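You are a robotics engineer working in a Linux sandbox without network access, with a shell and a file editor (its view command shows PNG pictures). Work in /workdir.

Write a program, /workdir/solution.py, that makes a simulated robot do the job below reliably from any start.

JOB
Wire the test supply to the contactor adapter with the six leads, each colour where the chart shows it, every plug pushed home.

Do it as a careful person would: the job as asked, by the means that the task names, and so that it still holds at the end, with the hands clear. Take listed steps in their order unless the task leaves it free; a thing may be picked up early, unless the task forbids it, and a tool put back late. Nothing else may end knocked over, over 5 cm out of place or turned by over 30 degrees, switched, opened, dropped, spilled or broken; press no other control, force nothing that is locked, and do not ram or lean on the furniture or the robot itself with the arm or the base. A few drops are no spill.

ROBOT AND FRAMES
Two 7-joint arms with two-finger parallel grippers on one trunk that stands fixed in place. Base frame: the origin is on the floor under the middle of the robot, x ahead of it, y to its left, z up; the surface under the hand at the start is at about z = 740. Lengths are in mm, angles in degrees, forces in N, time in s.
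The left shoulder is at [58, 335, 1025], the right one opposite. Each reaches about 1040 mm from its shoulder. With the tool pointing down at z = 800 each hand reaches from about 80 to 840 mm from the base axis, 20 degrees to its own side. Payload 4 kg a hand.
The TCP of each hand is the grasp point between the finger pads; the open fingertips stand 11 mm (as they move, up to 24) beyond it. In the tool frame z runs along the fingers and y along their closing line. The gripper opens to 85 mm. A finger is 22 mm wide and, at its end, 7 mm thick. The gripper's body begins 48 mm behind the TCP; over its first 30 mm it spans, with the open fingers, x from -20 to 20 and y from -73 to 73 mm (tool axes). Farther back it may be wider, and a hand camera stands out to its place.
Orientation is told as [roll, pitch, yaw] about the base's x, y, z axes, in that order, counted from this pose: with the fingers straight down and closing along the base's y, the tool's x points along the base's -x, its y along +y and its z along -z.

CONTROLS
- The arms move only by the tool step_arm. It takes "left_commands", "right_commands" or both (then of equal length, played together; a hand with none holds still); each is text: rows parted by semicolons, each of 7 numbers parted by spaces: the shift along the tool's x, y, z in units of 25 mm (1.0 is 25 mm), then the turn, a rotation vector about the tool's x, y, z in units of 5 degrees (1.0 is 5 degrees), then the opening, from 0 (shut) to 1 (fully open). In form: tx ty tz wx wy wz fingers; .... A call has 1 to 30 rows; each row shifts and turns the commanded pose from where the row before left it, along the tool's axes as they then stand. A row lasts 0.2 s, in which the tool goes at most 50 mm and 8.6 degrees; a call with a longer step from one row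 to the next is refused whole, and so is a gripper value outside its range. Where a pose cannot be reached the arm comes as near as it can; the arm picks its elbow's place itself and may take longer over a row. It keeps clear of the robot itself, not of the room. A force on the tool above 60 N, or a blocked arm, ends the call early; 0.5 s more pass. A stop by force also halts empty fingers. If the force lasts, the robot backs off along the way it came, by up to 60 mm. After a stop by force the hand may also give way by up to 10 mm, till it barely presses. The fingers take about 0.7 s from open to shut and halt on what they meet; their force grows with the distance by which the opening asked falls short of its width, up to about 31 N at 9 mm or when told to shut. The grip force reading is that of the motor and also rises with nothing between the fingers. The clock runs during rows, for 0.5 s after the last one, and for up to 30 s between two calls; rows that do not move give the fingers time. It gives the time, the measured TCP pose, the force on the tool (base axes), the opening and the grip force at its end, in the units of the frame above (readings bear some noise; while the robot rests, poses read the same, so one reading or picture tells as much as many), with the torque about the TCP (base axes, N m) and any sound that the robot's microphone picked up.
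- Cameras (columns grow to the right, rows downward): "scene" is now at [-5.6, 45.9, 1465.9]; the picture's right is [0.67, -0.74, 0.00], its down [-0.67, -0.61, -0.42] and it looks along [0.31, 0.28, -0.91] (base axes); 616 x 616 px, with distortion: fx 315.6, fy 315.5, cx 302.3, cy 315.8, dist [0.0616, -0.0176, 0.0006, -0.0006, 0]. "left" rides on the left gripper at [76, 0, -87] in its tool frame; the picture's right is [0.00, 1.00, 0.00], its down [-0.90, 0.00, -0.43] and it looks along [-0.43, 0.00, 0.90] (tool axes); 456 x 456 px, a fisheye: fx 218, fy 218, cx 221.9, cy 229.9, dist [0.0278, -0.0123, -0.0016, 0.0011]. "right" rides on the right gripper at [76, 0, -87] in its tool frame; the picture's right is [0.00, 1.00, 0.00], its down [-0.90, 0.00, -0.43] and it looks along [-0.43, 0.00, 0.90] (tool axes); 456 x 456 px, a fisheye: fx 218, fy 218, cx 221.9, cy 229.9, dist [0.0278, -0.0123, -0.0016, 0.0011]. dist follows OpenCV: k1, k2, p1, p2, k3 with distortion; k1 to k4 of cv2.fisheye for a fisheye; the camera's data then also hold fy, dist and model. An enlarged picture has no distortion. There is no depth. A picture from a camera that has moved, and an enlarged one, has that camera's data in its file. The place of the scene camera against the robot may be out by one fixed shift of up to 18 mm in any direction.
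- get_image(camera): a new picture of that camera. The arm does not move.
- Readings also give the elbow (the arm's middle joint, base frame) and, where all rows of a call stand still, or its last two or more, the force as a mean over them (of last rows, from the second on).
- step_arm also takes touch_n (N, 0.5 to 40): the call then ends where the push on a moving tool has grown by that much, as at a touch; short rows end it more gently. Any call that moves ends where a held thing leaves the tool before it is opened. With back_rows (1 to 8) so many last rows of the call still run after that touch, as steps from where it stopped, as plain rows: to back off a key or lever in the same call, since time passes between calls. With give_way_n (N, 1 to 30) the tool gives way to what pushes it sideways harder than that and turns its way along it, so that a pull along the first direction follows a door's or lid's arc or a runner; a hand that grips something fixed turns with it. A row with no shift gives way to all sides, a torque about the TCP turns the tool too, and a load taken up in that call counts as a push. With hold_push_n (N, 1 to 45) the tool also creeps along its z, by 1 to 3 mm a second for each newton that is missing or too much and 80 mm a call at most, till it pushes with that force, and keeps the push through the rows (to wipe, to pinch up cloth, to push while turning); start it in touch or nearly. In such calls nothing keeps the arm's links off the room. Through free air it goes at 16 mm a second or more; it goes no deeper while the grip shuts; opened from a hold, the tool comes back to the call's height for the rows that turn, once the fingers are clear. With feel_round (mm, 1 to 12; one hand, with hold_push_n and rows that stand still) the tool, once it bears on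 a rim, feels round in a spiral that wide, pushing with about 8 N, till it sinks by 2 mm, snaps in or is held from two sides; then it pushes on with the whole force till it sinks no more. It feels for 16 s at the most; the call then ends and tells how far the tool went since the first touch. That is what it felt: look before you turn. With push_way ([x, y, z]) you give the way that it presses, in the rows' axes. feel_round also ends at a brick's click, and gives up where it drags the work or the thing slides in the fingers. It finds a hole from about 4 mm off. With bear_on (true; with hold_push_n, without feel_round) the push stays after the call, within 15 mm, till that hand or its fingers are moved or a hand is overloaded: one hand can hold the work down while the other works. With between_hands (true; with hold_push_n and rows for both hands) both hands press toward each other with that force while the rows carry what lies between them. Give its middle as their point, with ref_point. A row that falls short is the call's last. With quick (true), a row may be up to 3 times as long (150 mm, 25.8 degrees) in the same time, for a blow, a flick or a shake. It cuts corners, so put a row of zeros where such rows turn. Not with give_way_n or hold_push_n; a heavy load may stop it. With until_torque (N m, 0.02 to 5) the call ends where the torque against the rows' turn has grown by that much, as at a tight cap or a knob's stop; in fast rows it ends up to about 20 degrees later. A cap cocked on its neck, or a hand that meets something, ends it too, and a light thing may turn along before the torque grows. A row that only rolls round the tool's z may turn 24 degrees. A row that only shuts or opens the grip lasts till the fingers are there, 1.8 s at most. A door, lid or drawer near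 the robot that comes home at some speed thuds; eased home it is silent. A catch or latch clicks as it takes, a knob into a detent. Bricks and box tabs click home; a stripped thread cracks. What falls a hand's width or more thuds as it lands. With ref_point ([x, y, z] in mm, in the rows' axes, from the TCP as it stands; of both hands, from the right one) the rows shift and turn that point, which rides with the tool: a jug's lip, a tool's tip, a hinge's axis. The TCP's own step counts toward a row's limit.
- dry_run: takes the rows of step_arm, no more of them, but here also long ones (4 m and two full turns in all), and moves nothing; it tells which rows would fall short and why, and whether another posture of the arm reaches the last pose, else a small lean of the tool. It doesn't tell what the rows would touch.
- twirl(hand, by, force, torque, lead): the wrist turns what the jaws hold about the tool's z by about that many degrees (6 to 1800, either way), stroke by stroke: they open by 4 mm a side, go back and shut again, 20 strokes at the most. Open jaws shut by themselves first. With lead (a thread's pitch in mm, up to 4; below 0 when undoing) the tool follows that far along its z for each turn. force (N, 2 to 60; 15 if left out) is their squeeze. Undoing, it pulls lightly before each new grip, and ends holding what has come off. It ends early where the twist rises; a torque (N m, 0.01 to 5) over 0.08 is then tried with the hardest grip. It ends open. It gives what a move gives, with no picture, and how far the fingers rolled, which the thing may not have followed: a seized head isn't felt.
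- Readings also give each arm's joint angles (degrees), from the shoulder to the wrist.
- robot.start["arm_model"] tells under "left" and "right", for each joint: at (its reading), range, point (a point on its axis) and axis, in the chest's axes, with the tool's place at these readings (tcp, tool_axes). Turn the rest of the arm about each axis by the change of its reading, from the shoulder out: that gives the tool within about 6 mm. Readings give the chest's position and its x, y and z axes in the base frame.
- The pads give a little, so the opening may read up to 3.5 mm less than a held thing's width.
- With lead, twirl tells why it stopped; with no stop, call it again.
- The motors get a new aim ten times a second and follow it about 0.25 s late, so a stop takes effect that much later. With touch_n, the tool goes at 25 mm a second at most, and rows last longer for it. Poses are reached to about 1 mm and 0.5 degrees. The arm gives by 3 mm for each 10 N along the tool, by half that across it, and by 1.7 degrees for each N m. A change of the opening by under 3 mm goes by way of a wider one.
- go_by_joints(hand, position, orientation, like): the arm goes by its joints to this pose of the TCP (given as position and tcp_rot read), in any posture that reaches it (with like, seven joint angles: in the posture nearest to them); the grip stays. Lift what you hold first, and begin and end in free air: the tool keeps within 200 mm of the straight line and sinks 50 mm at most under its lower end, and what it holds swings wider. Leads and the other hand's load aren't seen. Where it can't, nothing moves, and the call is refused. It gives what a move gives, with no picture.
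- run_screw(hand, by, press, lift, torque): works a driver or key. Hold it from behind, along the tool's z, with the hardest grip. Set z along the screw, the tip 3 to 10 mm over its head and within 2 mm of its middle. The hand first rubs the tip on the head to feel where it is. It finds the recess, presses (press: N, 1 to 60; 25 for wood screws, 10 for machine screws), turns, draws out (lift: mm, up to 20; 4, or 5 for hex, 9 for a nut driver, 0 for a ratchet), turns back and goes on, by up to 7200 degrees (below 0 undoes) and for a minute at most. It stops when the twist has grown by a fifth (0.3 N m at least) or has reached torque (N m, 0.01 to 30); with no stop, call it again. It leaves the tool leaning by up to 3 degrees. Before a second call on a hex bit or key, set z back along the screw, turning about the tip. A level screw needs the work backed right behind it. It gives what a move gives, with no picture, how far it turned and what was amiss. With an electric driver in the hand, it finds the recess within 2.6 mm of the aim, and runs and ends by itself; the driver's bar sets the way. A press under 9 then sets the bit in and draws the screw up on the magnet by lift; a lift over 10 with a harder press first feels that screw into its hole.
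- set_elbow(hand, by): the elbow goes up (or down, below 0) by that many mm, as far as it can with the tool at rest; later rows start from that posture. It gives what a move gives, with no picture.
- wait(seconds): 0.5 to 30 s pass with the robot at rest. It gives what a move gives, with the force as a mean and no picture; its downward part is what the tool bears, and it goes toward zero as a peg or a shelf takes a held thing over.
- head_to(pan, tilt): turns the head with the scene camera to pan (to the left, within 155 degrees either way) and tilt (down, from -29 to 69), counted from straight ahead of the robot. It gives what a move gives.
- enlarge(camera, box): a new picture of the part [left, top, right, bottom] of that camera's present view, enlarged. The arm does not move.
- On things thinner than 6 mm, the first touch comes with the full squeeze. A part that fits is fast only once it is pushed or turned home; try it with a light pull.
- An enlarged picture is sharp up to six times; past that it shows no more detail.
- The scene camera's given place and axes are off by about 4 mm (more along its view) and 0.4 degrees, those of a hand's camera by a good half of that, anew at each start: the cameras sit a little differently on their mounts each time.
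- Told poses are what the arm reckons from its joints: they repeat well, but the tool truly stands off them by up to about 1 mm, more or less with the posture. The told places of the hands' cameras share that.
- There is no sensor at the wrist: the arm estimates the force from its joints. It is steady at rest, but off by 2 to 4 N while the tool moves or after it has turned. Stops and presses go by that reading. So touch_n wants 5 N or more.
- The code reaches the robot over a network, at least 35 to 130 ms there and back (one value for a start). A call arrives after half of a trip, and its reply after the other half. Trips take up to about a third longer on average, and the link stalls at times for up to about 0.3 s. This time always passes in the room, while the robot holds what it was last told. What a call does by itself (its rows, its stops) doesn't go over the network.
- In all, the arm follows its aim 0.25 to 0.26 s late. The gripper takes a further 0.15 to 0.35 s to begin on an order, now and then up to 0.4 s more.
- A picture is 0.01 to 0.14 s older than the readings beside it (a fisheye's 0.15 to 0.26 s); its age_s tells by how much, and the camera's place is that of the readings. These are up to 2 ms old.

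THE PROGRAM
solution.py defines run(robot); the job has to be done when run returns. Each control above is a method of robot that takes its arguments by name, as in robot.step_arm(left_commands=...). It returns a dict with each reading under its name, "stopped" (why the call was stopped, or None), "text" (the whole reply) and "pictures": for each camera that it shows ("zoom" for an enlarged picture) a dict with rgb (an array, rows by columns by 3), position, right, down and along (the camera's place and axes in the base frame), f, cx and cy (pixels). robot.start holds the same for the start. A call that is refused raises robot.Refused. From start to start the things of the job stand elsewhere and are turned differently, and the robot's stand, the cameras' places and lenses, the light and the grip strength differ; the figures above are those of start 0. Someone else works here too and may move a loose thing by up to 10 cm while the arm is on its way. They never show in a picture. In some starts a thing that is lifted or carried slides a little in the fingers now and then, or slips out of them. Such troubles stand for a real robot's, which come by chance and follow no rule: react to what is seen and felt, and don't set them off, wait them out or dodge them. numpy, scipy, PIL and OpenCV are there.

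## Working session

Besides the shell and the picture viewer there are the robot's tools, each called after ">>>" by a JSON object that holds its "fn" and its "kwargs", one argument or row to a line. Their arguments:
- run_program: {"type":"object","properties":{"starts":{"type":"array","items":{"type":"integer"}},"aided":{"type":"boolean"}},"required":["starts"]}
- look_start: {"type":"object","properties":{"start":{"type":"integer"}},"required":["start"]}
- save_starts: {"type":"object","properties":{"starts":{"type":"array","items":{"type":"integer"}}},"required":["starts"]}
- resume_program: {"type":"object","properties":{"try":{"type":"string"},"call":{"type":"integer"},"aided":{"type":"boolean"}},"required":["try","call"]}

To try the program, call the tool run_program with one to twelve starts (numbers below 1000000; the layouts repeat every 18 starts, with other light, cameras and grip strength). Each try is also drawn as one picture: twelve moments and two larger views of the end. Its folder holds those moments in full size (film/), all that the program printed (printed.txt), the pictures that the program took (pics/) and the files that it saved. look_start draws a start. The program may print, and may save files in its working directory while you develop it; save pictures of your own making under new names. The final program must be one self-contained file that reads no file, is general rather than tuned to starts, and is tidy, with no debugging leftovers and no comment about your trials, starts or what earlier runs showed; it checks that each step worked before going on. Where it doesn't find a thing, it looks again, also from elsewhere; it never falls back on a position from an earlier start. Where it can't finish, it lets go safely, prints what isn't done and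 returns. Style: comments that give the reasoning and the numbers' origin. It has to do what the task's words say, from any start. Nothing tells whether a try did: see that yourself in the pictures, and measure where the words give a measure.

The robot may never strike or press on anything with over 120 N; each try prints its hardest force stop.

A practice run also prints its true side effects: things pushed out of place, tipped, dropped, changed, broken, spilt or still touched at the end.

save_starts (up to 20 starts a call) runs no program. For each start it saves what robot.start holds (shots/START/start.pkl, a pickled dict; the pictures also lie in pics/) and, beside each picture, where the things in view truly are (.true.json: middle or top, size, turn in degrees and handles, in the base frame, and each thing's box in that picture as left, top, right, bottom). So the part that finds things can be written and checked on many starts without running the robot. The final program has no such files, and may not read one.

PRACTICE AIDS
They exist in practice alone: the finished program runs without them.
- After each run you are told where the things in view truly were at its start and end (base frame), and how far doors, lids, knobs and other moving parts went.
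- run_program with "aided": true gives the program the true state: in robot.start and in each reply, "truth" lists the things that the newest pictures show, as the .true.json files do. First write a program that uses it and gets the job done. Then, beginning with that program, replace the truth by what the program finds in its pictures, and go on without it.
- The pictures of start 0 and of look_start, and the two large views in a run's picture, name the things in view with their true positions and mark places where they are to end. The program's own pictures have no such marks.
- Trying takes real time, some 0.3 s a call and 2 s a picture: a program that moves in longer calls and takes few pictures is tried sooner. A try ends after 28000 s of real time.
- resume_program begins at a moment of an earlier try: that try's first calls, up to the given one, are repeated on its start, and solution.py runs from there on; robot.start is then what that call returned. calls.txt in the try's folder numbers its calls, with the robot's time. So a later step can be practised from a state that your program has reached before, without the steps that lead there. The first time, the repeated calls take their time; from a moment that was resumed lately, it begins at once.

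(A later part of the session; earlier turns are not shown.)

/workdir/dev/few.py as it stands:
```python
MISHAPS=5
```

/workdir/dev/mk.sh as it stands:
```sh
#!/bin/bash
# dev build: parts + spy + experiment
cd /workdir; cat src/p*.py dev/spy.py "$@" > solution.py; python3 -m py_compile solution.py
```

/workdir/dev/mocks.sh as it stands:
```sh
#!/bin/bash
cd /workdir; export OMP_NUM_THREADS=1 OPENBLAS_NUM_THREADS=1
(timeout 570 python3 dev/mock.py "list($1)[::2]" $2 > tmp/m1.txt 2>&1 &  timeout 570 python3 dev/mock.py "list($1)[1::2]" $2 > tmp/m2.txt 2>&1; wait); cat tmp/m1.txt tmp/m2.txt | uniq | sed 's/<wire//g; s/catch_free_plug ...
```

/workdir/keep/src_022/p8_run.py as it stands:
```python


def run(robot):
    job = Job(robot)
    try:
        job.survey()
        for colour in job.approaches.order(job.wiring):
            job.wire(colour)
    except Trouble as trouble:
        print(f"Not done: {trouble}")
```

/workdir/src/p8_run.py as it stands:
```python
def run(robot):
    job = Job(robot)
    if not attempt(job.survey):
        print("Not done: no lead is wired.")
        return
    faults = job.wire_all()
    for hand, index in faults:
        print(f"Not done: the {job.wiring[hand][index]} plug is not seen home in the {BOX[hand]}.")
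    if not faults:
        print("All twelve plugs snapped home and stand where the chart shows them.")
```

```bash
cd /workdir && cat src/p6_plan.py src/p7_job.py src/p8_run.py | head -420
```

```text
# --------------------------------------------------------------------------- where the hands work

# How a hand holds a plug: as taken off the table, ready for a socket, or meant so but badly.
FLAT, UPRIGHT, ASKEW = "flat", "upright", "askew"
# An upright plug is held with the hand leaning by TILT, the least at which the cable passes the
# hand's back, and GRIP_AT from its tip, which leaves the pads 11 mm above the box when it is home.
TILT, GRIP_AT = 40.0, 40.0
# For each way of holding one plug: the hand's tilt that sends the cable out clear of it, and how
# far ahead of and below the hand the other plug's grip point then hangs.
HANGING = {FLAT: (30.0, 73.0, 305.0), UPRIGHT: (18.0, 42.0, 286.0), ASKEW: (18.0, 42.0, 286.0)}


class Stance:
    """One hand's poses at the station: the place in front of the boxes where plugs are taken out
    of the air.  It has one heading for that, and one for holding the lead up for the other hand."""

    def __init__(self, station, outward, low_heading, high_heading):
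        def at(heading, back, up, tilt):
            return pose(station - back * level(heading) + up * UP, heading, tilt)

        self.catching = at(low_heading, 0, 0, TILT)
        self.watching = at(low_heading, 36, 10, TILT)
        self.waiting = at(low_heading, 85, 30, TILT)
        self.holding = {how: at(high_heading, ahead, below, tilt) for how, (tilt, ahead, below) in HANGING.items()}
        # Where the hands pass each other; leaning so, the cable between them sags away from them.
        self.abreast = shifted(at((low_heading + high_heading) / 2, 55, 150, 22), 68 * outward)


def choose_station(arms, bench, rolls):
    """The station and both hands' stances, such that the arms are at ease and keep clear of each other."""
    options = []
    for left in (-100, -50, 0, 50, 100):
        # So high that the hands see a plug against the boxes' white tops, not the adapter's grey front.
        station, stances = bench.point(-110, left, 58), {hand: [] for hand in HANDS}
        for hand, swing, more in itertools.product(HANDS, range(0, 71, 10), (0, 15)):
            arm, roll, heading = arms[hand], rolls[hand], bench.heading - SIDE[hand] * swing
            stance = Stance(station, SIDE[hand] * bench.axes[1], heading, heading - SIDE[hand] * more)
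            strains, balls = zip(*(arm.easiest(p, roll) for p in (
                stance.watching, stance.abreast, stance.holding[FLAT], stance.holding[UPRIGHT])))
            if max(strains) < STRAIN_LIMIT:
                # On the way down the wrist comes near to straight, which no single pose shows.
                down = arm.track(arm.easy_postures(stance.abreast, roll),
                                 path_through([stance.abreast, stance.catching]))[1][-1]
                cost = np.sort(down)[:5].mean() + max(strains) + (swing / 60) ** 2 + more / 40
                stances[hand].append((cost, stance, balls[0], balls[1], np.vstack(balls[2:])))
        for a, b in itertools.product(*stances.values()):
            gap = min(gap_between(mine, yours) for mine, yours in zip(a[2:], b[:1:-1]))
            options.append((a[0] + b[0] + max(0, 65 - gap) / 8 + (left / 120) ** 2, station, a[1], b[1]))
    if not options:
        raise Trouble("the arms cannot both reach the place in front of the boxes")
    _, station, *stances = min(options, key=lambda option: option[0])
    return station, dict(zip(HANDS, stances))


class Approaches:
    """What each heading of the hand costs at each socket, given the plugs that stand around it."""

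    SWINGS = np.arange(-68, 69, 4.0)

    def __init__(self, arms, bench):
        self.strain, self.gap, self.gap_to = {}, {}, {}
        sockets = list(itertools.product(HANDS, range(6)))
        for hand, index in sockets:
            panel = bench.panels[hand]
            poses = np.array([pose(panel.sockets[index] + (GRIP_AT - PIN) * UP, panel.heading + swing, TILT)
                              for swing in self.SWINGS])
            balls = hand_balls(tcp_of(poses), tool_axes(poses))
            self.gap[hand, index] = bench.gap(balls)
            self.gap_to[hand, index] = {other: bench.plug_gap(balls, *other) for other in sockets}
            for roll in (1, -1):
                # A hand may have to lean 6 degrees more, and best comes a little from its own side.
                strains = [arms[hand].easiest(p + [0, 0, 30, 0, 6], roll)[0] for p in poses]
                self.strain[hand, index, roll] = strains + ((self.SWINGS + 12 * SIDE[hand]) / 40) ** 2
        # The last joint's stops lie where the camera faces the shoulder, which is near all poses with
        # an upright plug.  Each arm keeps to one side of the stops for the whole job.
        self.rolls = {hand: min((1, -1), key=lambda roll: sum(
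            np.minimum(self.strain[hand, index, roll], STRAIN_LIMIT).mean() for index in range(6))) for hand in HANDS}

    def best(self, socket, filled):
        """The cost and the heading (from the panel's) of the best approach."""
        gap = np.min([self.gap[socket]] + [self.gap_to[socket][other] for other in filled if other != socket], 0)
        cost = self.strain[(*socket, self.rolls[socket[0]])] + (np.maximum(0, 10 - gap) / 4) ** 2
        return cost.min(), self.SWINGS[cost.argmin()]

    def order(self, wiring):
        """The order of the colours in which seated plugs are least in the way."""
        def cost(colours):
            sockets = [(hand, wiring[hand].index(colour)) for colour in colours for hand in HANDS]
            return sum(self.best(socket, sockets[:k])[0] for k, socket in enumerate(sockets))

        return min(itertools.permutations(COLOURS), key=cost)


def lying_grips(plug, bench, filled):
    """Poses that take a lying plug from above, each with the gap that the hand then has to the things
    around.  The camera is over the pin, so that the cable leaves by the hand's free side."""
    for tilt in (0, -12, -24, -36, 15, 30):
        # The pads' lowest corner passes the plug's axis by 4.5 mm, 2 mm clear of the table.
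        lowest = (PAD_END - GRIP[2]) * np.cos(np.radians(tilt)) + PAD_HALF * abs(np.sin(np.radians(tilt)))
        grip = pose(plug.middle + (lowest - 4.5) * UP, heading_of(plug.axis), tilt)
        balls = hand_balls(tcp_of(grip), tool_axes(grip))
        balls[:, 2] = np.maximum(balls[:, 2], plug.middle[2] + balls[:, 3] + 12)   # what it lies on is no obstacle
        yield grip, bench.gap(balls, filled)


# --------------------------------------------------------------------------- the job

BOX = {"left": "supply", "right": "adapter"}
MISHAPS = 10         # so many steps may fail with one lead before it is given up


def attempt(step, *arguments):
    """Run a step; tells whether it worked, and prints why not."""
    try:
        step(*arguments)
    except Trouble as trouble:
        print(f"Setback: {trouble}.")
        return False
    return True


class Job:
    def __init__(self, robot):
        self.body = Body(robot)
        self.bench = self.wiring = self.station = self.stances = self.approaches = None
        self.rests = {}
        self.surveyed = {}       # hand: its panel as the scene camera, with its own error, sees it
        self.sighted = set()     # the hands that have measured their panel from close by
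        self.filled = set()      # (hand, index) of the sockets that hold a plug
        self.lying = {}          # colour: its plugs as last seen on the table
        self.in_hand = {}        # hand: its upright plug in the tool frame

    def socket_of(self, hand, colour):
        return hand, self.wiring[hand].index(colour)

    # Looking around

    def survey(self):
        """Find the boxes, read the chart and plan where the hands will work."""
        body = self.body
        view, first_pan = body.lenses["scene"], body.reading["head pan, tilt"][0]
        for pan in (0, 40, -40, None):
            for guess in spot_panels(view)[:2]:
                self.choose_rests(guess.middle)
                self.rest(*HANDS)
                panels = find_panels(body.zoom("scene", guess.middle, 260), guess.middle)
                if panels:
                    self.bench = Bench(panels)
                    self.wiring = read_chart(body.zoom("scene", self.bench.point(160, 0, 100), 260), self.bench)
                if self.wiring:
                    self.plan()
                    return
            if pan is not None:
                view = body.look_toward(first_pan + pan)
        raise Trouble("the boxes or the chart were not found")

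    def plan(self):
        self.surveyed = dict(self.bench.panels)
        self.body.room_gap = self.room_gap
        self.choose_rests(self.bench.middle)
        self.approaches = Approaches(self.body.arms, self.bench)
        self.station, self.stances = choose_station(self.body.arms, self.bench, self.approaches.rolls)

    def choose_rests(self, work):
        """At rest a hand is beside the work and so high that it hides nothing from the scene camera."""
        for hand, side in SIDE.items():
            aside = np.clip(side * work[1] + 440, 330, 700)
            place = np.array([420 - 0.35 * (aside - 330), side * aside, 1170])
            # With the camera facing away from the shoulder, the last joint is in the middle of its range.
            self.rests[hand] = pose(place, heading_of(self.body.arms[hand].shoulder - place), 0)

    def find_lead(self, colour):
        """Look for a lead with the scene camera: where it was last seen, then all over the bench."""
        places = [self.bench.point(-190, left, -45) for left in (-10, -250, 230)]
        if self.lying.get(colour):
            places.insert(0, self.lying[colour][0].middle)
        searches = [(place, TABLE_Z) for place in places] + [(self.bench.middle, SOCKET_Z)]
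        searches += [(self.bench.point(back, left, -45), TABLE_Z)
                     for back, left in ((-150, 110), (-150, -130), (-150, 450), (-30, 330), (-30, -300))]
        found = []
        for place, height in searches:
            view = self.body.zoom("scene", place, 170)
            plugs = find_lying_plugs(view, colour, place, 200, height)
            found += [plug for plug in plugs if not any(known.covers(plug.middle) for known in found)]
            if len(plugs) == 2 or len(found) >= 2:
                return plugs if len(plugs) == 2 else found[:2]
        if not found:
            self.body.look_toward(heading_of(self.bench.middle))
            raise Trouble(f"the {colour} lead was not found")
        return found

    # Getting about

    def is_at(self, hand, goal):
        return np.abs(change_between(self.body.aim[hand], goal)).max() < 4

    def room_gap(self, hand, balls):
        """The gap between an arm's balls and the things on the bench, or a lead that hangs from the other."""
        gap, other = self.bench.gap(balls, self.filled), OTHER[hand]
        if list(self.body.holds) == [other] and self.is_at(other, self.stances[other].holding[self.body.holds[other]]):
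            gap = np.minimum(gap, gap_between(balls, rod(self.station - 30 * UP, self.station + 240 * UP, 20, 10)))
        return gap

    def rest(self, *hands):
        """Take empty hands up and out of the way."""
        body = self.body
        for hand in sorted(hands, key=lambda h: -body.aim[h][2]):
            if body.aim[hand][2] < 900:      # among plugs and cables
                self.withdraw(hand, 70)
            for tries in itertools.count():
                if self.is_at(hand, self.rests[hand]):
                    break
                try:
                    body.reach(hand, self.rests[hand], stray=np.inf if tries else STRAY)
                except NoWay:
                    if tries == 4:
                        raise
                    self.withdraw(hand, 80, [UP] if tries > 1 and body.aim[hand][2] < 1100 else None)

    def withdraw(self, hand, distance, ways=None):
        """Move a hand back from where it is, by the first of some ways unless another is freer."""
        body = self.body
        back, out = -tool_axes(body.aim[hand])[:, 2], unit(self.rests[hand][:3] + UP - body.aim[hand][:3])
        ways = ways or (back + UP, UP, out + UP, out, out * [1, 1, 0.01])
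        # Near the shoulder a leaning hand folds the elbow to its stop, so it may also stand up.
        goals = [shifted(body.aim[hand], distance * unit(way)) * [1, 1, 1, 1, lean]
                 for way in ways for lean in (1, 1 - distance / 160)]
        gaps = [body.room_gap(hand, hand_balls(tcp_of(goal), tool_axes(goal))) for goal in goals]
        costs = [body.cost_of([{hand: goal}]) + k / 2 + max(0, min(25, max(gaps) - 10) - gaps[k])
                 for k, goal in enumerate(goals)]
        body.glide({hand: goals[np.argmin(costs)]}, 0.6)

    def travel(self, hand, goal, then, roll=0):
        """Bring an empty hand to a pose; by way of a place above it if there is no direct way."""
        body = self.body
        try:
            body.reach(hand, goal, then, roll)
        except NoWay:
            halfway = change_between(goal, self.rests[hand]) / 2
            vias = [goal + halfway * [1, 1, 1, 0, 1], shifted(goal, 120 * UP), goal + halfway, self.rests[hand]]
            costs = [next(body.ways_to(hand, via, [goal, *then], roll))[0] for via in vias]
            body.reach(hand, vias[np.argmin(costs)], [goal, *then] if min(costs) < STRAIN_LIMIT else (), roll)
            body.reach(hand, goal, then, roll)

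    def carry(self, *moves):
        """Straight moves of both hands while they hold the lead."""
        body = self.body
        for done, goals in enumerate(moves):
            try:
                body.prepare(*moves[done:])
                body.glide(goals, ease=0.5)
            except NoWay:        # then one after the other, first the hand whose move slackens the lead
                for hand in sorted(goals, key=lambda h: np.linalg.norm((goals[h] - body.aim[OTHER[h]])[:3])):
                    body.reach(hand, goals[hand], (), self.approaches.rolls[hand], stray=50)

    # Poses at the sockets

    def over_socket(self, hand, colour, up, back=0.0, tilt=TILT):
        """The pose that holds an upright plug's tip `up` over its socket."""
        socket, panel = self.socket_of(hand, colour), self.bench.panels[hand]
        heading = panel.heading + self.approaches.best(socket, self.filled)[1]
        return pose(panel.sockets[socket[1]] + (GRIP_AT + up) * UP - back * level(heading), heading, tilt)

    def spread(self, hand, colour):
        """Over the boxes, above the cables that are in, and clear of the other arm at its socket.

        As far as the arm's reach allows, the plug leans toward the chart, so that the cable falls
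        that way and leaves the sockets in front free.
        """
        arms, rolls, other = self.body.arms, self.approaches.rolls, OTHER[hand]
        over = {h: self.over_socket(h, colour, 125, 35) for h in HANDS}
        missing = max(0, 210 - np.linalg.norm(over["left"][:3] - over["right"][:3]))
        place = over[hand][:3] + SIDE[hand] * missing / 2 * self.bench.axes[1]
        at_socket = arms[other].easiest(self.over_socket(other, colour, 0), rolls[other])[1]

        def cost(option):
            strain, balls = arms[hand].easiest(option, rolls[hand])
            return (strain + max(0, 70 - gap_between(balls, at_socket)) / 10
                    + (option[4] + abs(option[3] - over[hand][3]) / 2) / 10)

        return min((pose(place, over[hand][3] + swing, tilt)
                    for swing in range(-30, 31, 10) for tilt in (15, 22, 29, 36)), key=cost)

    # Taking up a lead

    def lift_off(self, hand, free_plug):
        """The pose that holds a flat plug with the cable nearly taut, as straight over the other's tip
        as the arm can come."""
        arm, home = self.body.arms[hand], self.stances[hand].holding[FLAT]
        home = shifted(home, (free_plug.middle[2] - 20 - self.station[2]) * UP)
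        out = (free_plug.at(0) - self.station) * [1, 1, 0]
        return next((p for p in (shifted(home, share * out) for share in np.linspace(1, 0.2, 9))
                     if max(arm.easiest(shifted(p, up * UP), self.approaches.rolls[hand])[0] for up in (0, 90)) < 3), home)

    def choose_plug(self, plugs, hands):
        """The hand and plug for the easiest pick, with its pose and the lead's other plug."""
        options = []
        for hand, (plug, other) in itertools.product(hands, zip(plugs, plugs[::-1])):
            arm = self.body.arms[hand]
            own_side = SIDE[hand] * (plug.middle - self.station) @ self.bench.axes[1]
            for grip, gap in lying_grips(plug, self.bench, self.filled):
                strain = max(arm.easiest(p)[0] for p in (grip, shifted(grip, 130 * UP)))
                options.append((strain + 12 * plug.clutter + (max(0, 16 - gap) / 4) ** 2
                                + abs(grip[4]) / 24 - own_side / 150, gap, hand, plug, grip, other))
        _, gap, *choice = min(options, key=lambda option: option[0])
        if gap < -4:
            raise Trouble("there is no room for the hand beside the plugs")
        return choice

    def pick_up(self, colour):
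        """Take a lead off the table by one plug and let the other hang at the station."""
        body = self.body
        self.rest(*HANDS)
        self.lying[colour] = self.find_lead(colour)
        hand, plug, grip, other = self.choose_plug(self.lying[colour], HANDS)
        body.opening[hand] = AJAR
        # The lead may be moved meanwhile, so the hand looks twice on its way down.
        for height, reach in ((130, 140), (45, 75)):
            self.travel(hand, shifted(grip, height * UP), [grip])
            plugs = find_lying_plugs(body.zoom(hand, plug.middle, reach), colour, plug.middle, reach,
                                     TABLE_Z if plug.middle[2] < SOCKET_Z else SOCKET_Z)
            if height == 45:
                other = next((p for p in plugs if not p.covers(plug.middle)), other)
                plugs = [p for p in plugs if p.covers(plug.middle) and p.axis @ plug.axis > 0.9]
            if not plugs:
                raise Trouble(f"the {colour} plug is not where it was seen")
            _, plug, grip, second = self.choose_plug(plugs, [hand])
            other = other if second is plug else second
        body.count_from_here(hand)
        body.glide({hand: shifted(grip, 16 * UP)}, 0.4)
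        if not body.glide({hand: grip}, 0.8, touch_n=8) and body.pose(hand)[2] > grip[2] + 3.5:
            raise Trouble(f"the fingers met something beside the {colour} plug")
        body.grip(hand, FLAT)
        body.nudge(hand, 110 * UP, 1.0, ease=0.5)
        start, holding = self.lift_off(hand, other), self.stances[hand].holding[FLAT]
        body.reach(hand, start, [shifted(start, 90 * UP)], self.approaches.rolls[hand], stray=70)
        body.nudge(hand, 90 * UP, 3.6)           # at 25 mm/s the plug stands up and leaves the table without a swing
        body.prepare({hand: holding})
        body.glide({hand: holding}, 3.2, ease=1)

    def grip_seated(self, hand, colour):
        """Take hold of a plug in its socket; gives how far it stood above its seat."""
        body, socket = self.body, self.socket_of(hand, colour)
        body.opening[hand] = AJAR
        seat = self.over_socket(hand, colour, -PIN)
        self.travel(hand, self.over_socket(hand, colour, 70, 70), [seat], self.approaches.rolls[hand])
        body.glide({hand: self.over_socket(hand, colour, 25, 30)}, 0.8, rest=1)
        place = self.bench.panels[hand].sockets[socket[1]]
        rise = plug_rise(body.zoom(hand, place + 20 * UP, 55), colour, place)
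        if rise is None:
            self.filled.discard(socket)
            raise Trouble(f"the {colour} plug is no longer in the {BOX[hand]}")
        body.count_from_here(hand)
        body.glide({hand: shifted(seat, max(rise, 0) * UP)}, 1.0)
        body.grip(hand, UPRIGHT)
        return max(rise, 0)

    def pull_out(self, hand, colour):
        """Take a seated plug out again, so that its partner can hang at the station."""
        body = self.body
        for holder in list(body.holds):
            body.glide({holder: self.spread(holder, colour)}, 1.0)
        self.rest(*(h for h in HANDS if h not in body.holds))
        self.grip_seated(hand, colour)
        self.filled.discard(self.socket_of(hand, colour))
        body.nudge(hand, 50 * UP, 1.2, rest=2)
        self.sight_held(hand, colour, fresh=True)
        body.glide({hand: self.spread(hand, colour)}, 1.0)

    def raise_lead(self, hand):
        """Bring the only hand that holds the lead to where the free plug hangs at the station."""
        body, goal = self.body, self.stances[hand].holding[self.body.holds[hand]]
        if self.is_at(hand, goal):
            return
        self.rest(OTHER[hand])
        # Slowly, and feeling for a snag: the free plug may lie among the seated ones.
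        roll = self.approaches.rolls[hand]
        high = next((p for p in (shifted(goal, up * UP) for up in (50, 35, 20))
                     if body.arms[hand].easiest(p, roll)[0] < 3), goal)
        try:
            body.prepare({hand: high}, {hand: goal})
        except NoWay:
            body.reach(hand, high, [goal], roll, stray=70)
        if not body.glide({hand: high}, 5, touch_n=9):
            self.put_down()
            raise Trouble("the lead snagged as it was raised")
        body.glide({hand: goal}, 2.2, ease=1)

    def put_down(self):
        """Lay the lead on the table under the station and let go."""
        body = self.body
        *lower, hand = sorted(body.holds, key=lambda h: body.aim[h][2])
        for other in lower:
            body.let_go(other)
        above = self.stances[hand].abreast
        try:
            self.rest(OTHER[hand])
            body.reach(hand, above, stray=60)
        finally:             # even from the wrong place, the lead is lowered rather than dropped
            if hand in body.holds:
                body.nudge(hand, (TABLE_Z + 45 - body.aim[hand][2]) * UP, touch_n=8)
                body.let_go(hand, 40)
                body.nudge(hand, 100 * UP, 1.0)

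    # Taking a plug out of the air

    def sight_hanging(self, hand, colour, expected, reach):
        """Where to grip the hanging plug, or None."""
        for wider in (reach, 85):
            middle = expected + (BODY_MIDDLE - GRIP_AT) * UP
            plug, merit = find_hanging_plug(self.body.zoom(hand, middle, wider + 32), colour, middle, wider)
            if merit > 0.38:
                return plug.at(GRIP_AT)
        return None

    def sight_held(self, hand, colour, fresh=False):
        """The plug in a hand as its camera sees it now, and that picture."""
        tcp, axes = self.body.tool(hand)
        if fresh:
            self.in_hand[hand] = Plug(GRIP + (BODY_MIDDLE - GRIP_AT) * UP @ axes, UP @ axes)
```

```bash
cd /workdir && cat src/p6_plan.py src/p7_job.py src/p8_run.py | tail -n +421
```

```text
        expected = Plug(tcp + axes @ self.in_hand[hand].middle, axes @ (self.in_hand[hand].axis * [1, 0, 1]))
        view = self.body.zoom(hand, expected.at(24), 47)
        plug, merit = find_held_plug(view, colour, expected)
        # One picture gives the lean toward the camera only to about 3 degrees, so it is averaged.
        plug = Plug(plug.middle, plug.axis + expected.axis * (not fresh)) if merit > 0.33 else expected
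        self.in_hand[hand] = Plug((plug.middle - tcp) @ axes, plug.axis @ axes)
        return plug, view

    def check_grip(self, hand):
        """An upright plug must sit well in the pads and stand out far enough to go home."""
        plug, axes = self.in_hand[hand], tool_axes(pose((0, 0, 0), 0, TILT))
        ahead, _, above = axes @ (plug.at(GRIP_AT) - GRIP)
        if not (-11 < ahead < 8 and -7 < above < 6 and abs((axes @ plug.axis)[0]) < np.sin(np.radians(14))):
            self.body.holds[hand] = ASKEW

    def catch(self, hand, colour):
        """Take the plug that hangs in front of, or between, a hand's open fingers."""
        body, stance, seen = self.body, self.stances[hand], []
        for _ in range(9):
            expected = np.mean(seen[-3:], 0) if seen else self.station
            place = self.sight_hanging(hand, colour, expected, 25 if seen else 40)
            if place is None:
                if self.is_at(hand, stance.watching):
                    raise Trouble(f"the free {colour} plug does not hang at the station")
                body.opening[hand], seen = 70, []        # a finger may hide it
                body.glide({hand: stance.watching}, 1.0, rest=3)
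                continue
            if seen and np.linalg.norm(place - body.pose(hand)[:3]) < 3.5:
                break
            seen.append(place)           # a swinging plug is awaited in the middle of its swing
            body.count_from_here(hand)
            body.glide({hand: pose(np.mean(seen[-3:], 0), *stance.catching[3:])}, 0.6, ease=0.5, rest=1)
        body.grip(hand, UPRIGHT)
        self.sight_held(hand, colour, fresh=True)
        self.check_grip(hand)

    def catch_free_plug(self, colour):
        (holder,) = self.body.holds
        hand, stance = OTHER[holder], self.stances[OTHER[holder]]
        self.raise_lead(holder)
        self.body.set_fingers(hand, 55)
        self.travel(hand, stance.waiting, [stance.watching, stance.catching], self.approaches.rolls[hand])
        self.body.glide({hand: stance.watching}, 0.6)
        self.catch(hand, colour)

    def take_anew(self, hand, colour):
        """Let a hand's plug hang from the other hand, and take it again upright."""
        body, stances, other = self.body, self.stances, OTHER[hand]
        moves = [{h: stances[h].abreast for h in HANDS}] if body.aim[hand][2] > body.aim[other][2] - 200 else []
        # A flat plug lies across the hand: its cable end has to come under the other hand.
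        low = stances[hand].catching
        self.carry(*moves, {other: stances[other].holding[body.holds[other]],
                            hand: shifted(low, -14 * (body.holds[hand] == FLAT) * level(low[3]))})
        body.let_go(hand, 48)
        self.catch(hand, colour)

    # Plugging in

    def sight_panel(self, hand):
        """Correct a panel's place with its hand's camera."""
        panel = self.bench.panels[hand]
        free = 6 - sum(owner == hand for owner, _ in self.filled)
        # With few sockets free the search stays under half their spacing, lest one be taken for the next.
        panel, rings = fit_panel(self.body.zoom(hand, panel.middle, 95), panel, 34 if free == 6 else 19)
        if rings >= 0.5 * free:
            self.bench.panels[hand] = panel
            self.sighted.add(hand)
        elif free == 6:
            raise Trouble(f"the {BOX[hand]}'s sockets are not where they were seen")

    def line_up(self, hand, colour):
        """Bring the plug upright with its tip 4 mm over the socket; gives the tip's height."""
        body, index = self.body, self.socket_of(hand, colour)[1]
        for look in range(4):
            plug, view = self.sight_held(hand, colour)
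            self.check_grip(hand)
            if body.holds[hand] != UPRIGHT:
                raise Trouble(f"the {colour} plug slid in the {hand} hand")
            panel, rings = fit_panel(view, self.bench.panels[hand], 3)
            if look and rings > 0.6:
                self.bench.panels[hand] = panel
            goal = body.pose(hand)
            lean = np.degrees(np.arcsin(plug.axis @ level(goal[3])))
            if abs(lean) > 4:            # a picture gives the lean to about 2.5 degrees
                goal[4] = np.clip(goal[4] + lean, TILT - 8, TILT + 8)
            tip = tcp_of(goal) + tool_axes(goal) @ self.in_hand[hand].at(0)
            miss = self.bench.panels[hand].sockets[index] + 4 * UP - tip
            goal = shifted(goal, miss)
            body.count_from_here(hand)
            body.glide({hand: goal}, 0.2 + np.linalg.norm(miss) / 70, rest=1)
            if np.linalg.norm(miss) < 2:
                break
        return 4 + body.pose(hand)[2] - goal[2]

    def press(self, hand, depth):
        """Tell the hand to go down, then take the load off.

        The leaning hand gives by 0.55 mm for each newton, so going 10 mm too far presses with 18 N.
        """
        body = self.body
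        slack = body.aim[hand][2] - body.pose(hand)[2]
        body.nudge(hand, -depth * UP, depth / 20)
        body.nudge(hand, (body.pose(hand)[2] + slack - body.aim[hand][2]) * UP)

    def find_hole(self, hand, colour):
        """Get the pin a few mm into its socket; gives the hand's height with the tip on the rim."""
        body = self.body
        for _ in range(3):
            height = self.line_up(hand, colour)
            rim = body.pose(hand)[2] - height
            self.press(hand, height + 6)         # the first 8 mm take 3 N; a pin that missed stays on the rim
            if rim - body.pose(hand)[2] < 2.8:
                body.play({hand: np.zeros((3, 6))}, hold_push_n=14, feel_round=4,
                          push_way=(-UP @ body.told[hand][1]).tolist())
                body.count_from_here(hand)
                body.check_holds()
            if rim - body.pose(hand)[2] >= 2.8:
                return rim
            body.nudge(hand, 10 * UP, rest=1)
        body.holds[hand] = ASKEW
        self.sighted.discard(hand)
        raise Trouble(f"the {colour} plug did not enter the {BOX[hand]}")

    def plug_in(self, hand, colour):
        body, before = self.body, len(self.body.sounds)

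        def home():
            return any("snap" in sound for sound in body.sounds[before:])

        try:
            rim = self.find_hole(hand, colour)
            for again in range(4):
                if again and not home():
                    # A plug held askew stops short; set free, it stands up straight in its socket.
                    body.let_go(hand)
                    body.grip(hand, UPRIGHT)
                if not home():       # the last 6 mm take 10 N
                    self.press(hand, np.clip(PIN - rim + body.pose(hand)[2], 0, PIN) + 10 + again)
            if not home():
                body.holds[hand] = ASKEW
                raise Trouble(f"the {colour} plug did not snap home in the {BOX[hand]}")
        except Trouble:
            if hand in body.holds:
                body.nudge(hand, 40 * UP, 1.0)
            elif home():
                self.filled.add(self.socket_of(hand, colour))
            raise
        self.filled.add(self.socket_of(hand, colour))
        self.leave_plug(hand)

    def leave_plug(self, hand):
        self.body.let_go(hand)
        self.withdraw(hand, 45, [-tool_axes(self.body.aim[hand])[:, 2]])
        self.rest(hand)

    def carry_over(self, colour):
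        """Take both upright plugs from the station to over the boxes."""
        moves = [{hand: self.spread(hand, colour) for hand in HANDS}]
        if abs(self.body.aim["left"][2] - self.body.aim["right"][2]) > 200:
            moves.insert(0, {hand: self.stances[hand].abreast for hand in HANDS})
        self.carry(*moves)

    def connect(self, hand, colour):
        """From over the boxes, seat a hand's plug and take the hand away."""
        if hand not in self.sighted:
            self.sight_panel(hand)
        near = {hand: self.over_socket(hand, colour, 35)}
        self.body.prepare(near, {hand: self.over_socket(hand, colour, -PIN)})
        self.body.glide(near, ease=0.5)
        self.plug_in(hand, colour)

    # The whole job

    def next_step(self, colour):
        """Whatever brings a lead nearer to its sockets from the state that it is in."""
        body = self.body
        seated = [hand for hand in HANDS if self.socket_of(hand, colour) in self.filled]
        unready = [hand for hand, how in body.holds.items() if how != UPRIGHT]
        if seated and body.holds and not unready:
            self.connect(OTHER[seated[0]], colour)
        elif seated:
            self.pull_out(seated[0], colour)
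        elif not body.holds:
            self.pick_up(colour)
        elif len(body.holds) == 1:
            self.catch_free_plug(colour)
        elif unready:
            self.take_anew(min(unready, key=lambda hand: body.aim[hand][2]), colour)
        else:
            self.carry_over(colour)
            self.connect("right", colour)

    def is_wired(self, colour):
        return all(self.socket_of(hand, colour) in self.filled for hand in HANDS)

    def wire(self, colour):
        """Take one lead from wherever it is to both its sockets; it ends with empty hands."""
        body, mishaps, stuck = self.body, 0, 0
        for _ in range(5 * MISHAPS):
            if self.is_wired(colour) or mishaps == MISHAPS:
                break
            holds = dict(body.holds)
            # A step that has failed twice without changing anything will not work from here.
            worked = attempt(self.put_down) if stuck >= 2 and holds else attempt(self.next_step, colour)
            mishaps += not worked
            stuck = 0 if worked or holds != body.holds else stuck + 1
        if body.holds and not attempt(self.put_down):
            for hand in list(body.holds):
                body.let_go(hand)

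    def doubtful_plugs(self):
        """The sockets whose plug the scene camera misses, or sees higher than the others.  It measures
        that to about 0.8 mm."""
        attempt(self.rest, *HANDS)
        view = self.body.zoom("scene", self.bench.point(0, 0, 15), 160)
        rises = {(hand, index): plug_rise(view, self.wiring[hand][index], self.surveyed[hand].sockets[index])
                 for hand, index in self.filled}
        usual = np.median([0, *(rise for rise in rises.values() if rise is not None)])
        return {socket for socket, rise in rises.items() if rise is None or rise > usual + 2}

    def push_home(self, hand, index):
        """Press a plug once more."""
        rise = self.grip_seated(hand, self.wiring[hand][index])
        try:
            self.press(hand, rise + 11)
        finally:
            self.leave_plug(hand)

    def wire_all(self):
        """Wire and inspect, up to three times over; gives the sockets that are not in order."""
        order = self.approaches.order(self.wiring)
        for last in (False, False, True):
            for colour in order:
                self.wire(colour)
            doubtful = self.doubtful_plugs()
            faults = doubtful | set(itertools.product(HANDS, range(6))) - self.filled
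            if last or not faults:
                return sorted(faults)
            for socket in sorted(doubtful):
                attempt(self.push_home, *socket)


def run(robot):
    job = Job(robot)
    if not attempt(job.survey):
        print("Not done: no lead is wired.")
        return
    faults = job.wire_all()
    for hand, index in faults:
        print(f"Not done: the {job.wiring[hand][index]} plug is not seen home in the {BOX[hand]}.")
    if not faults:
        print("All twelve plugs snapped home and stand where the chart shows them.")
```

```bash
cd /workdir && time dev/mocks.sh "range(18)" 0 | grep -v "cpu, sim" | head -30; dev/mk.sh dev/full.py dev/few.py
```

```text
     {room: (3.2, withdraw<leave_plug<plug_in<connect<next_step:black), -span: (-313.6, carry<take_anew<next_step:black)}
     {room: (3.2, withdraw<leave_plug<plug_in<connect<next_step:black)}
     {room: (3.2, withdraw<leave_plug<plug_in<connect<next_step:black)}
     {room: (3.2, withdraw<leave_plug<plug_in<connect<next_step:black)}
     {room: (3.2, withdraw<leave_plug<plug_in<connect<next_step:black)}
     {room: (3.2, withdraw<leave_plug<plug_in<connect<next_step:black)}
     {room: (3.2, withdraw<leave_plug<plug_in<connect<next_step:black)}
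     {arms: (16.6, travel<cfp<next_step:grey), room: (3.2, withdraw<leave_plug<plug_in<connect<next_step:black)}
     {room: (3.2, withdraw<leave_plug<plug_in<connect<next_step:black), -span: (-318.7, carry<take_anew<next_step:grey)}
     {room: (3.2, withdraw<leave_plug<plug_in<connect<next_step:black)}
     {arms: (23.1, catch<take_anew<next_step:brown), room: (3.2, withdraw<leave_plug<plug_in<connect<next_step:black)}
     {room: (3.2, withdraw<leave_plug<plug_in<connect<next_step:black)}
     {room: (3.2, withdraw<leave_plug<plug_in<connect<next_step:black)}
     {-strain: (-5.9, pick_up<next_step:black), mast: (22.3, pick_up<next_step:black), room: (3.2, withdraw<leave_plug<plug_in<connect<next_step:black), -span: (-318.5, carry<take_anew<next_step:grey)}
     {arms: (21.9, travel<cfp<next_step:brown), room: (3.2, withdraw<leave_plug<plug_in<connect<next_step:black)}
     {arms: (22.8, travel<cfp<next_step:green), room: (3.2, withdraw<leave_plug<plug_in<connect<next_step:black)}
     {room: (3.2, withdraw<leave_plug<plug_in<connect<next_step:black)}
     {room: (3.2, withdraw<leave_plug<plug_in<connect<next_step:black)}
real	3m4.366s
user	5m57.991s
sys	0m1.522s
```

>>> {"fn": "run_program", "kwargs": {
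  "starts": [3,14],
  "aided": true
}}

```text
start 3: the program ran to its end; ended at 590 s after 382 calls; force stops 0; side effects: none; picture: runs/025_start3/film.png
truly, at the start (base frame, mm): red lead middle [229.0, 531.0, 743.0]; red plug middle [342.0, 544.0, 746.0], turned -96.0 degrees; red plug middle [329.0, 503.0, 746.0], turned -90.0 degrees; grey lead middle [227.0, 476.0, 743.0]; grey plug middle [334.0, 456.0, 746.0], turned -110.0 degrees; grey plug middle [318.0, 416.0, 746.0], turned -116.0 degrees; green lead middle [309.0, 361.0, 743.0]; green plug middle [417.0, 377.0, 746.0], turned -93.0 degrees; green plug middle [415.0, 333.0, 746.0], turned -93.0 degrees; brown lead middle [288.0, 282.0, 743.0]; brown plug middle [397.0, 286.0, 746.0], turned -100.0 degrees; brown plug middle [390.0, 242.0, 746.0], turned -100.0 degrees; blue lead middle [318.0, 136.0, 743.0]; blue plug middle [418.0, 179.0, 746.0], turned -77.0 degrees; blue plug middle [428.0, 136.0, 746.0], turned -78.0 degrees; black lead middle [317.0, 73.0, 743.0]
truly, at the end (base frame, mm): red lead middle [532.0, 259.0, 826.0]; red plug middle [491.0, 330.0, 800.0], turned 101.0 degrees; red plug middle [507.0, 174.0, 800.0], turned 41.0 degrees; grey lead middle [584.0, 288.0, 887.0]; grey plug middle [541.0, 328.0, 800.0], turned 19.0 degrees; grey plug middle [557.0, 216.0, 800.0], turned 176.0 degrees; green lead middle [527.0, 329.0, 895.0]; green plug middle [493.0, 371.0, 801.0], turned -36.0 degrees; green plug middle [507.0, 258.0, 800.0], turned -165.0 degrees; brown lead middle [570.0, 342.0, 894.0]; brown plug middle [545.0, 411.0, 800.0], turned -17.0 degrees; brown plug middle [557.0, 258.0, 800.0], turned 178.0 degrees; blue lead middle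 [491.0, 312.0, 891.0]; blue plug middle [495.0, 413.0, 800.0], turned -49.0 degrees; blue plug middle [507.0, 216.0, 800.0], turned -155.0 degrees; black lead middle [596.0, 279.0, 855.0]
#382 All twelve plugs snapped home and stand where the chart shows them.

start 14: the program ran to its end; ended at 640 s after 421 calls; force stops 0; side effects: none; picture: runs/025_start14/film.png
truly, at the start (base frame, mm): red lead middle [275.0, 273.0, 743.0]; red plug middle [381.0, 245.0, 746.0], turned -117.0 degrees; red plug middle [361.0, 205.0, 746.0], turned -117.0 degrees; grey lead middle [291.0, 116.0, 743.0]; grey plug middle [398.0, 140.0, 746.0], turned -89.0 degrees; grey plug middle [399.0, 96.0, 746.0], turned -89.0 degrees; green lead middle [261.0, 36.0, 743.0]; green plug middle [370.0, 51.0, 746.0], turned -93.0 degrees; green plug middle [367.0, 7.0, 746.0], turned -93.0 degrees; brown lead middle [314.0, -72.0, 743.0]; brown plug middle [422.0, -52.0, 746.0], turned -91.0 degrees; brown plug middle [421.0, -96.0, 746.0], turned -91.0 degrees; blue lead middle [317.0, -137.0, 743.0]; blue plug middle [427.0, -135.0, 746.0], turned -100.0 degrees; blue plug middle [419.0, -178.0, 746.0], turned -100.0 degrees; black lead middle [291.0, -297.0, 743.0]
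truly, at the end (base frame, mm): red lead middle [558.0, -45.0, 865.0]; red plug middle [500.0, 27.0, 800.0], turned -74.0 degrees; red plug middle [507.0, -126.0, 800.0], turned -120.0 degrees; grey lead middle [610.0, -21.0, 863.0]; grey plug middle [550.0, 27.0, 800.0], turned -82.0 degrees; grey plug middle [557.0, -84.0, 800.0], turned -125.0 degrees; green lead middle [566.0, 15.0, 858.0]; green plug middle [500.0, 69.0, 800.0], turned -92.0 degrees; green plug middle [507.0, -42.0, 800.0], turned -111.0 degrees; brown lead middle [604.0, 27.0, 867.0]; brown plug middle [550.0, 111.0, 800.0], turned -74.0 degrees; brown plug middle [557.0, -42.0, 800.0], turned -94.0 degrees; blue lead middle [548.0, 12.0, 863.0]; blue plug middle [500.0, 111.0, 800.0], turned -69.0 degrees; blue plug middle [507.0, -84.0, 800.0], turned -87.0 degrees; black lead middle [600.0, -30.0, 859.0]
#421 Not done: the grey plug is not seen home in the supply.
```

```bash
cd /workdir; ls runs/025_start14; grep -n "plug_rise\|>>>" runs/025_start14/trace.txt | cut -c1-150; grep -n "plug_rise\|>>>\|!!" runs/025_start3/trace.txt | cut -c1-150
```

```text
calls.txt
film
film.png
log.pkl
pics
printed.txt
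solution.py
trace.txt
523:      plug_rise black -20.358386236621264
524:      plug_rise black 0.6635279944546707
525:      plug_rise green 0.6980236402426858
526:      plug_rise red 0.5766843656644023
527:      plug_rise blue 0.23667043203298638
528:      plug_rise brown 0.29905749151178973
529:      plug_rise blue 0.09608763259459974
530:      plug_rise grey -0.04618593366793376
531:      plug_rise red 0.2357370942808938
532:      plug_rise brown 1.0731226555026359
533:      plug_rise grey 3.552412806053837
534:      plug_rise green 0.0556777154367991
539:      plug_rise grey 10.66998720994244
556:      plug_rise black 0.11035554320916859
557:      plug_rise black -1.7623732821598885
558:      plug_rise green -1.3950447903161818
559:      plug_rise red 0.5569368632520199
560:      plug_rise blue 0.200180301171371
561:      plug_rise brown 0.25556030773439853
562:      plug_rise blue 0.11544101730123539
563:      plug_rise grey -0.09326268858074625
564:      plug_rise red 0.04621295738505481
565:      plug_rise brown 0.2409925876247292
566:      plug_rise grey 2.2292728325209024
567:      plug_rise green 0.01310226042139053
572:      plug_rise grey 10.96834385807456
589:      plug_rise black 0.07160619839194007
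590:      plug_rise black 0.6567171486803655
591:      plug_rise green -1.3687777340565075
592:      plug_rise red 0.377852317076454
593:      plug_rise blue 0.09827542790688565
594:      plug_rise brown 0.25938209377587607
595:      plug_rise blue 0.037689600028666594
596:      plug_rise grey -0.18792405103279106
597:      plug_rise red 0.06548577246533452
598:      plug_rise brown 0.1842024773131387
599:      plug_rise grey 2.0744318146060348
600:      plug_rise green -0.08545137429607376
601:>>> Not done: the grey plug is not seen home in the supply.
66:#48 [150|80.1] step_ nudge<press | r [549.9,178.5,823.0] [-46,-24] F[-2.5,-5.5,12.8] w13.4 q[66,67,5,51,45,68,72] !! heard: snap
86:#63 [188|100.1] step_ nudge<press | l [533.1,372.9,820.1] [-41,-23] F[-1.7,-0.2,28.1] w13.4 q[-18,36,7,133,-121,37,-17] !! heard: snap
147:#109 [341|173.3] step_ nudge<press | r [552.2,217.6,823.3] [-32,-4] F[-6.0,-2.4,11.4] w12.5 q[54,62,-15,56,51,58,90] !! heard: snap
167:#125 [404|198.6] step_ nudge<press | l [530.8,324.1,821.5] [-46,22] F[-3.9,-2.7,13.9] w12.8 q[65,65,74,140,-140,42,-95] !! heard: snap
228:#171 [555|271.5] step_ nudge<press | r [548.8,260.0,823.0] [-36,-4] F[-5.1,-4.0,10.1] w12.5 q[58,68,-17,45,56,64,89] !! heard: snap
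245:#184 [603|292.3] step_ nudge<press | l [533.5,414.2,818.8] [-46,-15] F[-5.6,-1.0,14.1] w12.8 q[-7,44,30,137,-124,60,-20] !! heard: snap
310:#232 [739|363.7] step_ nudge<press | r [497.8,175.9,823.9] [-40,-5] F[-3.6,-4.9,14.0] w12.5 q[55,56,-19,78,71,57,64] !! heard: snap
330:#248 [802|388.5] step_ nudge<press | l [483.0,335.6,821.6] [-41,-39] F[-5.2,-1.4,22.9] w12.8 q[-31,36,-6,135,-105,34,-12] !! heard: snap
398:#298 [950|461.7] step_ nudge<press | r [499.6,257.6,824.4] [-36,12] F[-6.3,-4.4,13.2] w12.8 q[53,60,-25,68,70,52,86] !! heard: snap
416:#312 [996|482.4] step_ nudge<press | l [485.5,376.5,821.6] [-41,-35] F[-3.2,1.9,23.8] w12.8 q[-73,58,-63,132,-57,-13,-51] !! heard: snap
479:#359 [1139|555.1] step_ find_hole<plug_in | r [495.7,217.6,823.5] [-46,0] F[0.1,4.0,-3.0] w13.4 q[56,61,-25,73,82,64,62] !! the right tool went si
480:#360 [1142|556.3] step_ nudge<press | r [495.5,217.6,821.5] [-46,-1] F[-4.0,-1.1,9.4] w13.4 q[57,61,-25,73,82,64,61] !! heard: snap
500:#376 [1200|580.9] step_ nudge<press | l [487.5,417.0,822.2] [-37,-27] F[-7.8,-0.8,21.2] w13.4 q[-28,34,6,132,-100,35,-25] !! heard: snap
507:      plug_rise grey -0.07911307441440292
508:      plug_rise red -1.0872997068020693
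509:      plug_rise blue 0.17761599422575788
510:      plug_rise blue -0.9397027246436157
511:      plug_rise brown 1.36930979283312
512:      plug_rise green -0.40599045407339757
513:      plug_rise black 0.07193742767391094
514:      plug_rise green -0.2985390487226153
515:      plug_rise black 0.05654139446966938
516:      plug_rise brown 0.6141161998998529
517:      plug_rise red -1.5676986658037784
518:      plug_rise grey 1.1961971997226695
519:>>> All twelve plugs snapped home and stand where the chart shows them.
```

View /workdir/runs/025_start14/film.png

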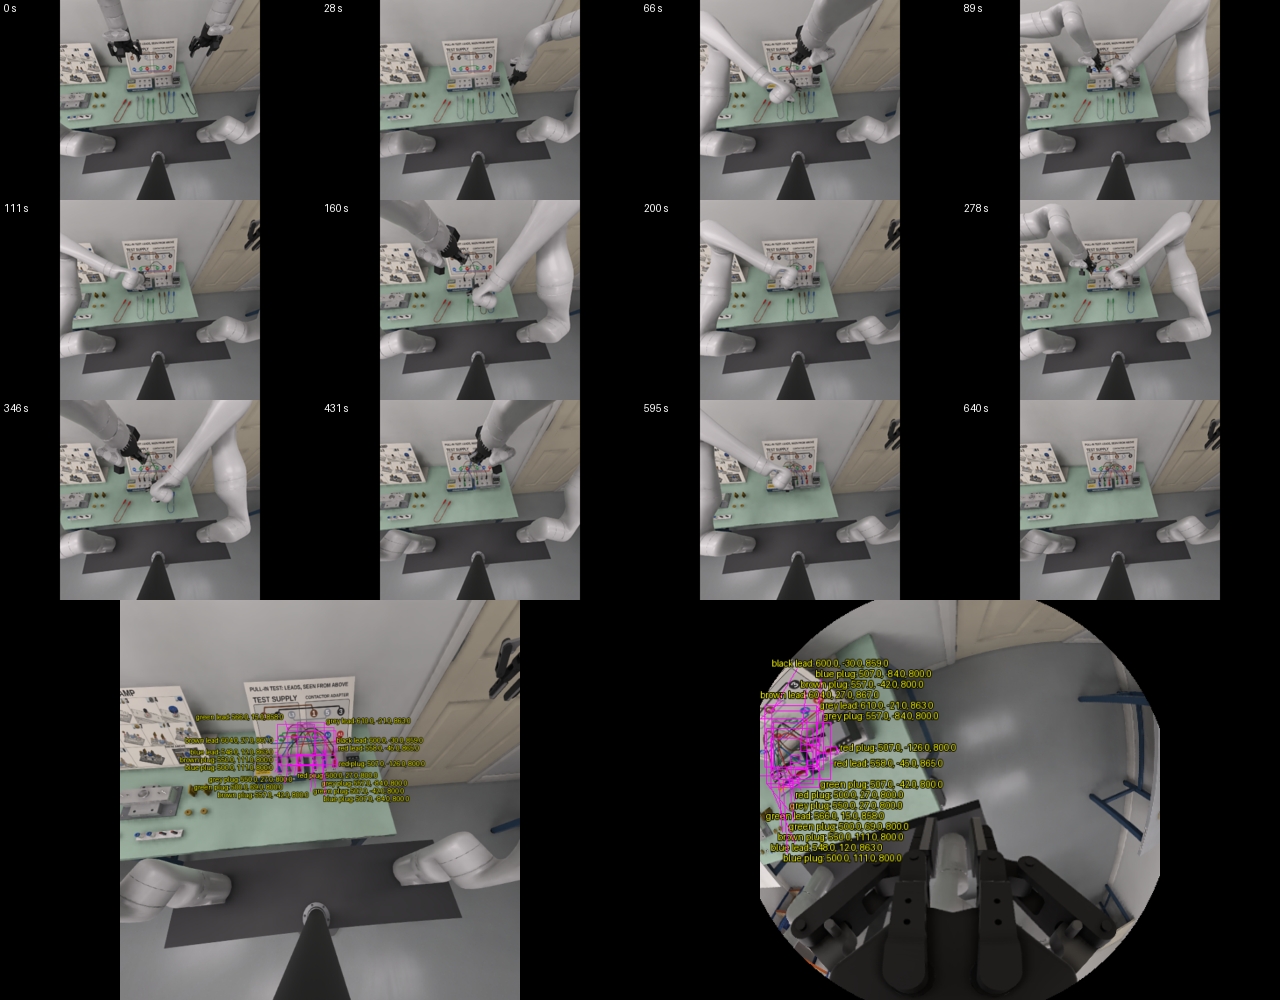

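```bash
cd /workdir && sed -n 518,556p runs/025_start14/trace.txt | cut -c1-200; cat dev/mont.py; ls runs/025_start14/pics | tail -20
```

```text
#389 [1159|576.7] step_ set_fingers<let_go | l [493.8,26.4,823.6] [-36,4] F[1.0,-2.8,0.6] w22.8 q[17,53,-53,113,96,66,50]
#390 [1160|577.8] step_ withdraw<leave_plug | l [467.8,25.1,860.5] [-36,4] F[3.1,-2.6,0.1] w22.8 q[18,47,-56,114,90,67,51]
#391 [1161|579.1] step_ withdraw<rest | l [446.5,24.0,927.3] [-35,4] F[1.2,-3.4,0.8] w22.8 q[15,39,-63,112,80,70,59]
#392 [1165|583.7] go_by by_joints<reach | l [384.6,431.6,1184.3] [0,-164] F[1.0,0.4,1.7] w22.8 q[-64,9,-56,76,7,99,-7]
#393 [1166|583.7] enlar doubtful_plugs<wire_all pic99
      plug_rise black -20.358386236621264
      plug_rise black 0.6635279944546707
      plug_rise green 0.6980236402426858
      plug_rise red 0.5766843656644023
      plug_rise blue 0.23667043203298638
      plug_rise brown 0.29905749151178973
      plug_rise blue 0.09608763259459974
      plug_rise grey -0.04618593366793376
      plug_rise red 0.2357370942808938
      plug_rise brown 1.0731226555026359
      plug_rise grey 3.552412806053837
      plug_rise green 0.0556777154367991
#394 [1172|589.2] step_ reach<travel | l [433.0,231.5,1046.0] [0,97] F[2.5,-0.5,0.3] w22.8 q[-35,27,-74,92,26,81,41]
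#395 [1175|593.3] step_ reach<travel | l [471.4,32.9,905.8] [-40,-4] F[1.2,-2.8,-0.1] w22.8 q[11,44,-64,119,95,68,56]
#396 [1179|594.9] step_ grip_seated<push_home | l [511.6,30.3,860.6] [-40,-4] F[1.4,-3.3,0.3] w22.8 q[10,51,-59,117,103,66,56]
#397 [1181|594.9] enlar grip_seated<push_home pic100
      plug_rise grey 10.66998720994244
#398 [1187|596.5] step_ grip_seated<push_home | l [541.1,27.7,832.8] [-40,-4] F[0.2,-4.1,1.3] w22.8 q[10,55,-56,113,108,65,56]
#399 [1192|597.6] step_ set_fingers<grip | l [540.9,27.8,833.0] [-40,-4] F[0.0,-3.8,0.4] w13.7 q[10,55,-56,113,108,65,56]
#400 [1199|599.1] step_ nudge<press | l [542.4,27.1,829.1] [-42,-4] F[-4.2,2.9,29.4] w13.7 q[11,56,-55,114,110,66,54]
#401 [1202|599.9] step_ nudge<press | l [542.3,27.6,829.2] [-40,-4] F[3.4,-3.4,0.9] w13.7 q[10,56,-56,114,109,65,55]
#402 [1206|601.0] step_ set_fingers<let_go | l [540.3,27.5,829.2] [-40,-4] F[1.3,-4.1,0.8] w22.8 q[10,56,-56,113,108,65,56]
#403 [1211|602.2] step_ withdraw<leave_plug | l [512.0,28.9,863.6] [-40,-4] F[1.1,-4.0,-0.3] w23.3 q[10,50,-60,116,103,66,56]
#404 [1215|603.4] step_ withdraw<rest | l [487.8,31.6,929.2] [-40,-4] F[0.5,-2.9,1.0] w22.8 q[8,42,-66,116,92,67,63]
#405 [1219|607.8] step_ reach<rest | l [440.1,230.5,1058.6] [0,96] F[1.4,-0.6,0.5] w22.8 q[-34,26,-72,89,25,83,44]
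#406 [1223|611.7] step_ reach<rest | l [383.7,431.4,1183.5] [0,-163] F[1.7,-1.0,0.6] w22.8 q[-61,7,-50,76,6,99,-5]
===== black
===== grey
===== brown
===== green
===== blue
===== red
#407 [1224|611.7] enlar doubtful_plugs<wire_all pic101
      plug_rise black 0.11035554320916859
import sys,pickle,cv2,numpy as np,glob
def mont(ims,cols=4,size=456,out='tmp/a.png',labels=None):
    t=[]
    for k,i in enumerate(ims):
        f=size/max(i.shape[:2]); i=cv2.resize(i,None,fx=f,fy=f,interpolation=cv2.INTER_AREA)
        o=np.zeros((size,size,3),np.uint8); o[:min(size,i.shape[0]),:min(size,i.shape[1])]=i[:size,:size]
        cv2.putText(o,str(labels[k]) if labels else str(k),(4,16),0,0.5,(0,255,255),1,cv2.LINE_AA); t.append(o)
    while len(t)%cols: t.append(np.zeros_like(t[0]))
    cv2.imwrite(out,np.vstack([np.hstack(t[i:i+cols]) for i in range(0,len(t),cols)]))
class Pic(dict):
    def __missing__(s,k):
        if k!='rgb': raise KeyError(k)
        return cv2.imdecode(s['png'],1)
def log(n,start='*'): return [Pic(p) for p in pickle.load(open(sorted(glob.glob('runs/%03d_start%s/log.pkl'%(n,start)))[0],'rb'))]
if __name__=='__main__':
    a=sys.argv[1].split('_')
    L=log(int(a[0]),*a[1:])
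    idx=eval(sys.argv[2]) if len(sys.argv)>2 and sys.argv[2] else range(len(L))
    if isinstance(idx,str): idx=[i for i,p in enumerate(L) if idx in p['tag']]
    mont([L[i]['rgb'][...,::-1].copy() for i in idx],int(sys.argv[3]) if len(sys.argv)>3 else 4,int(sys.argv[4]) if len(sys.argv)>4 else 456,labels=[f"{i} {L[i]['tag']} {L[i].get('cam','')}" for i in idx])
412_zoom.json
412_zoom.png
424_zoom.json
424_zoom.png
426_zoom.json
426_zoom.png
428_zoom.json
428_zoom.png
430_zoom.json
430_zoom.png
440_zoom.json
440_zoom.png
445_zoom.json
445_zoom.png
455_zoom.json
455_zoom.png
459_zoom.json
459_zoom.png
470_zoom.json
470_zoom.png
```

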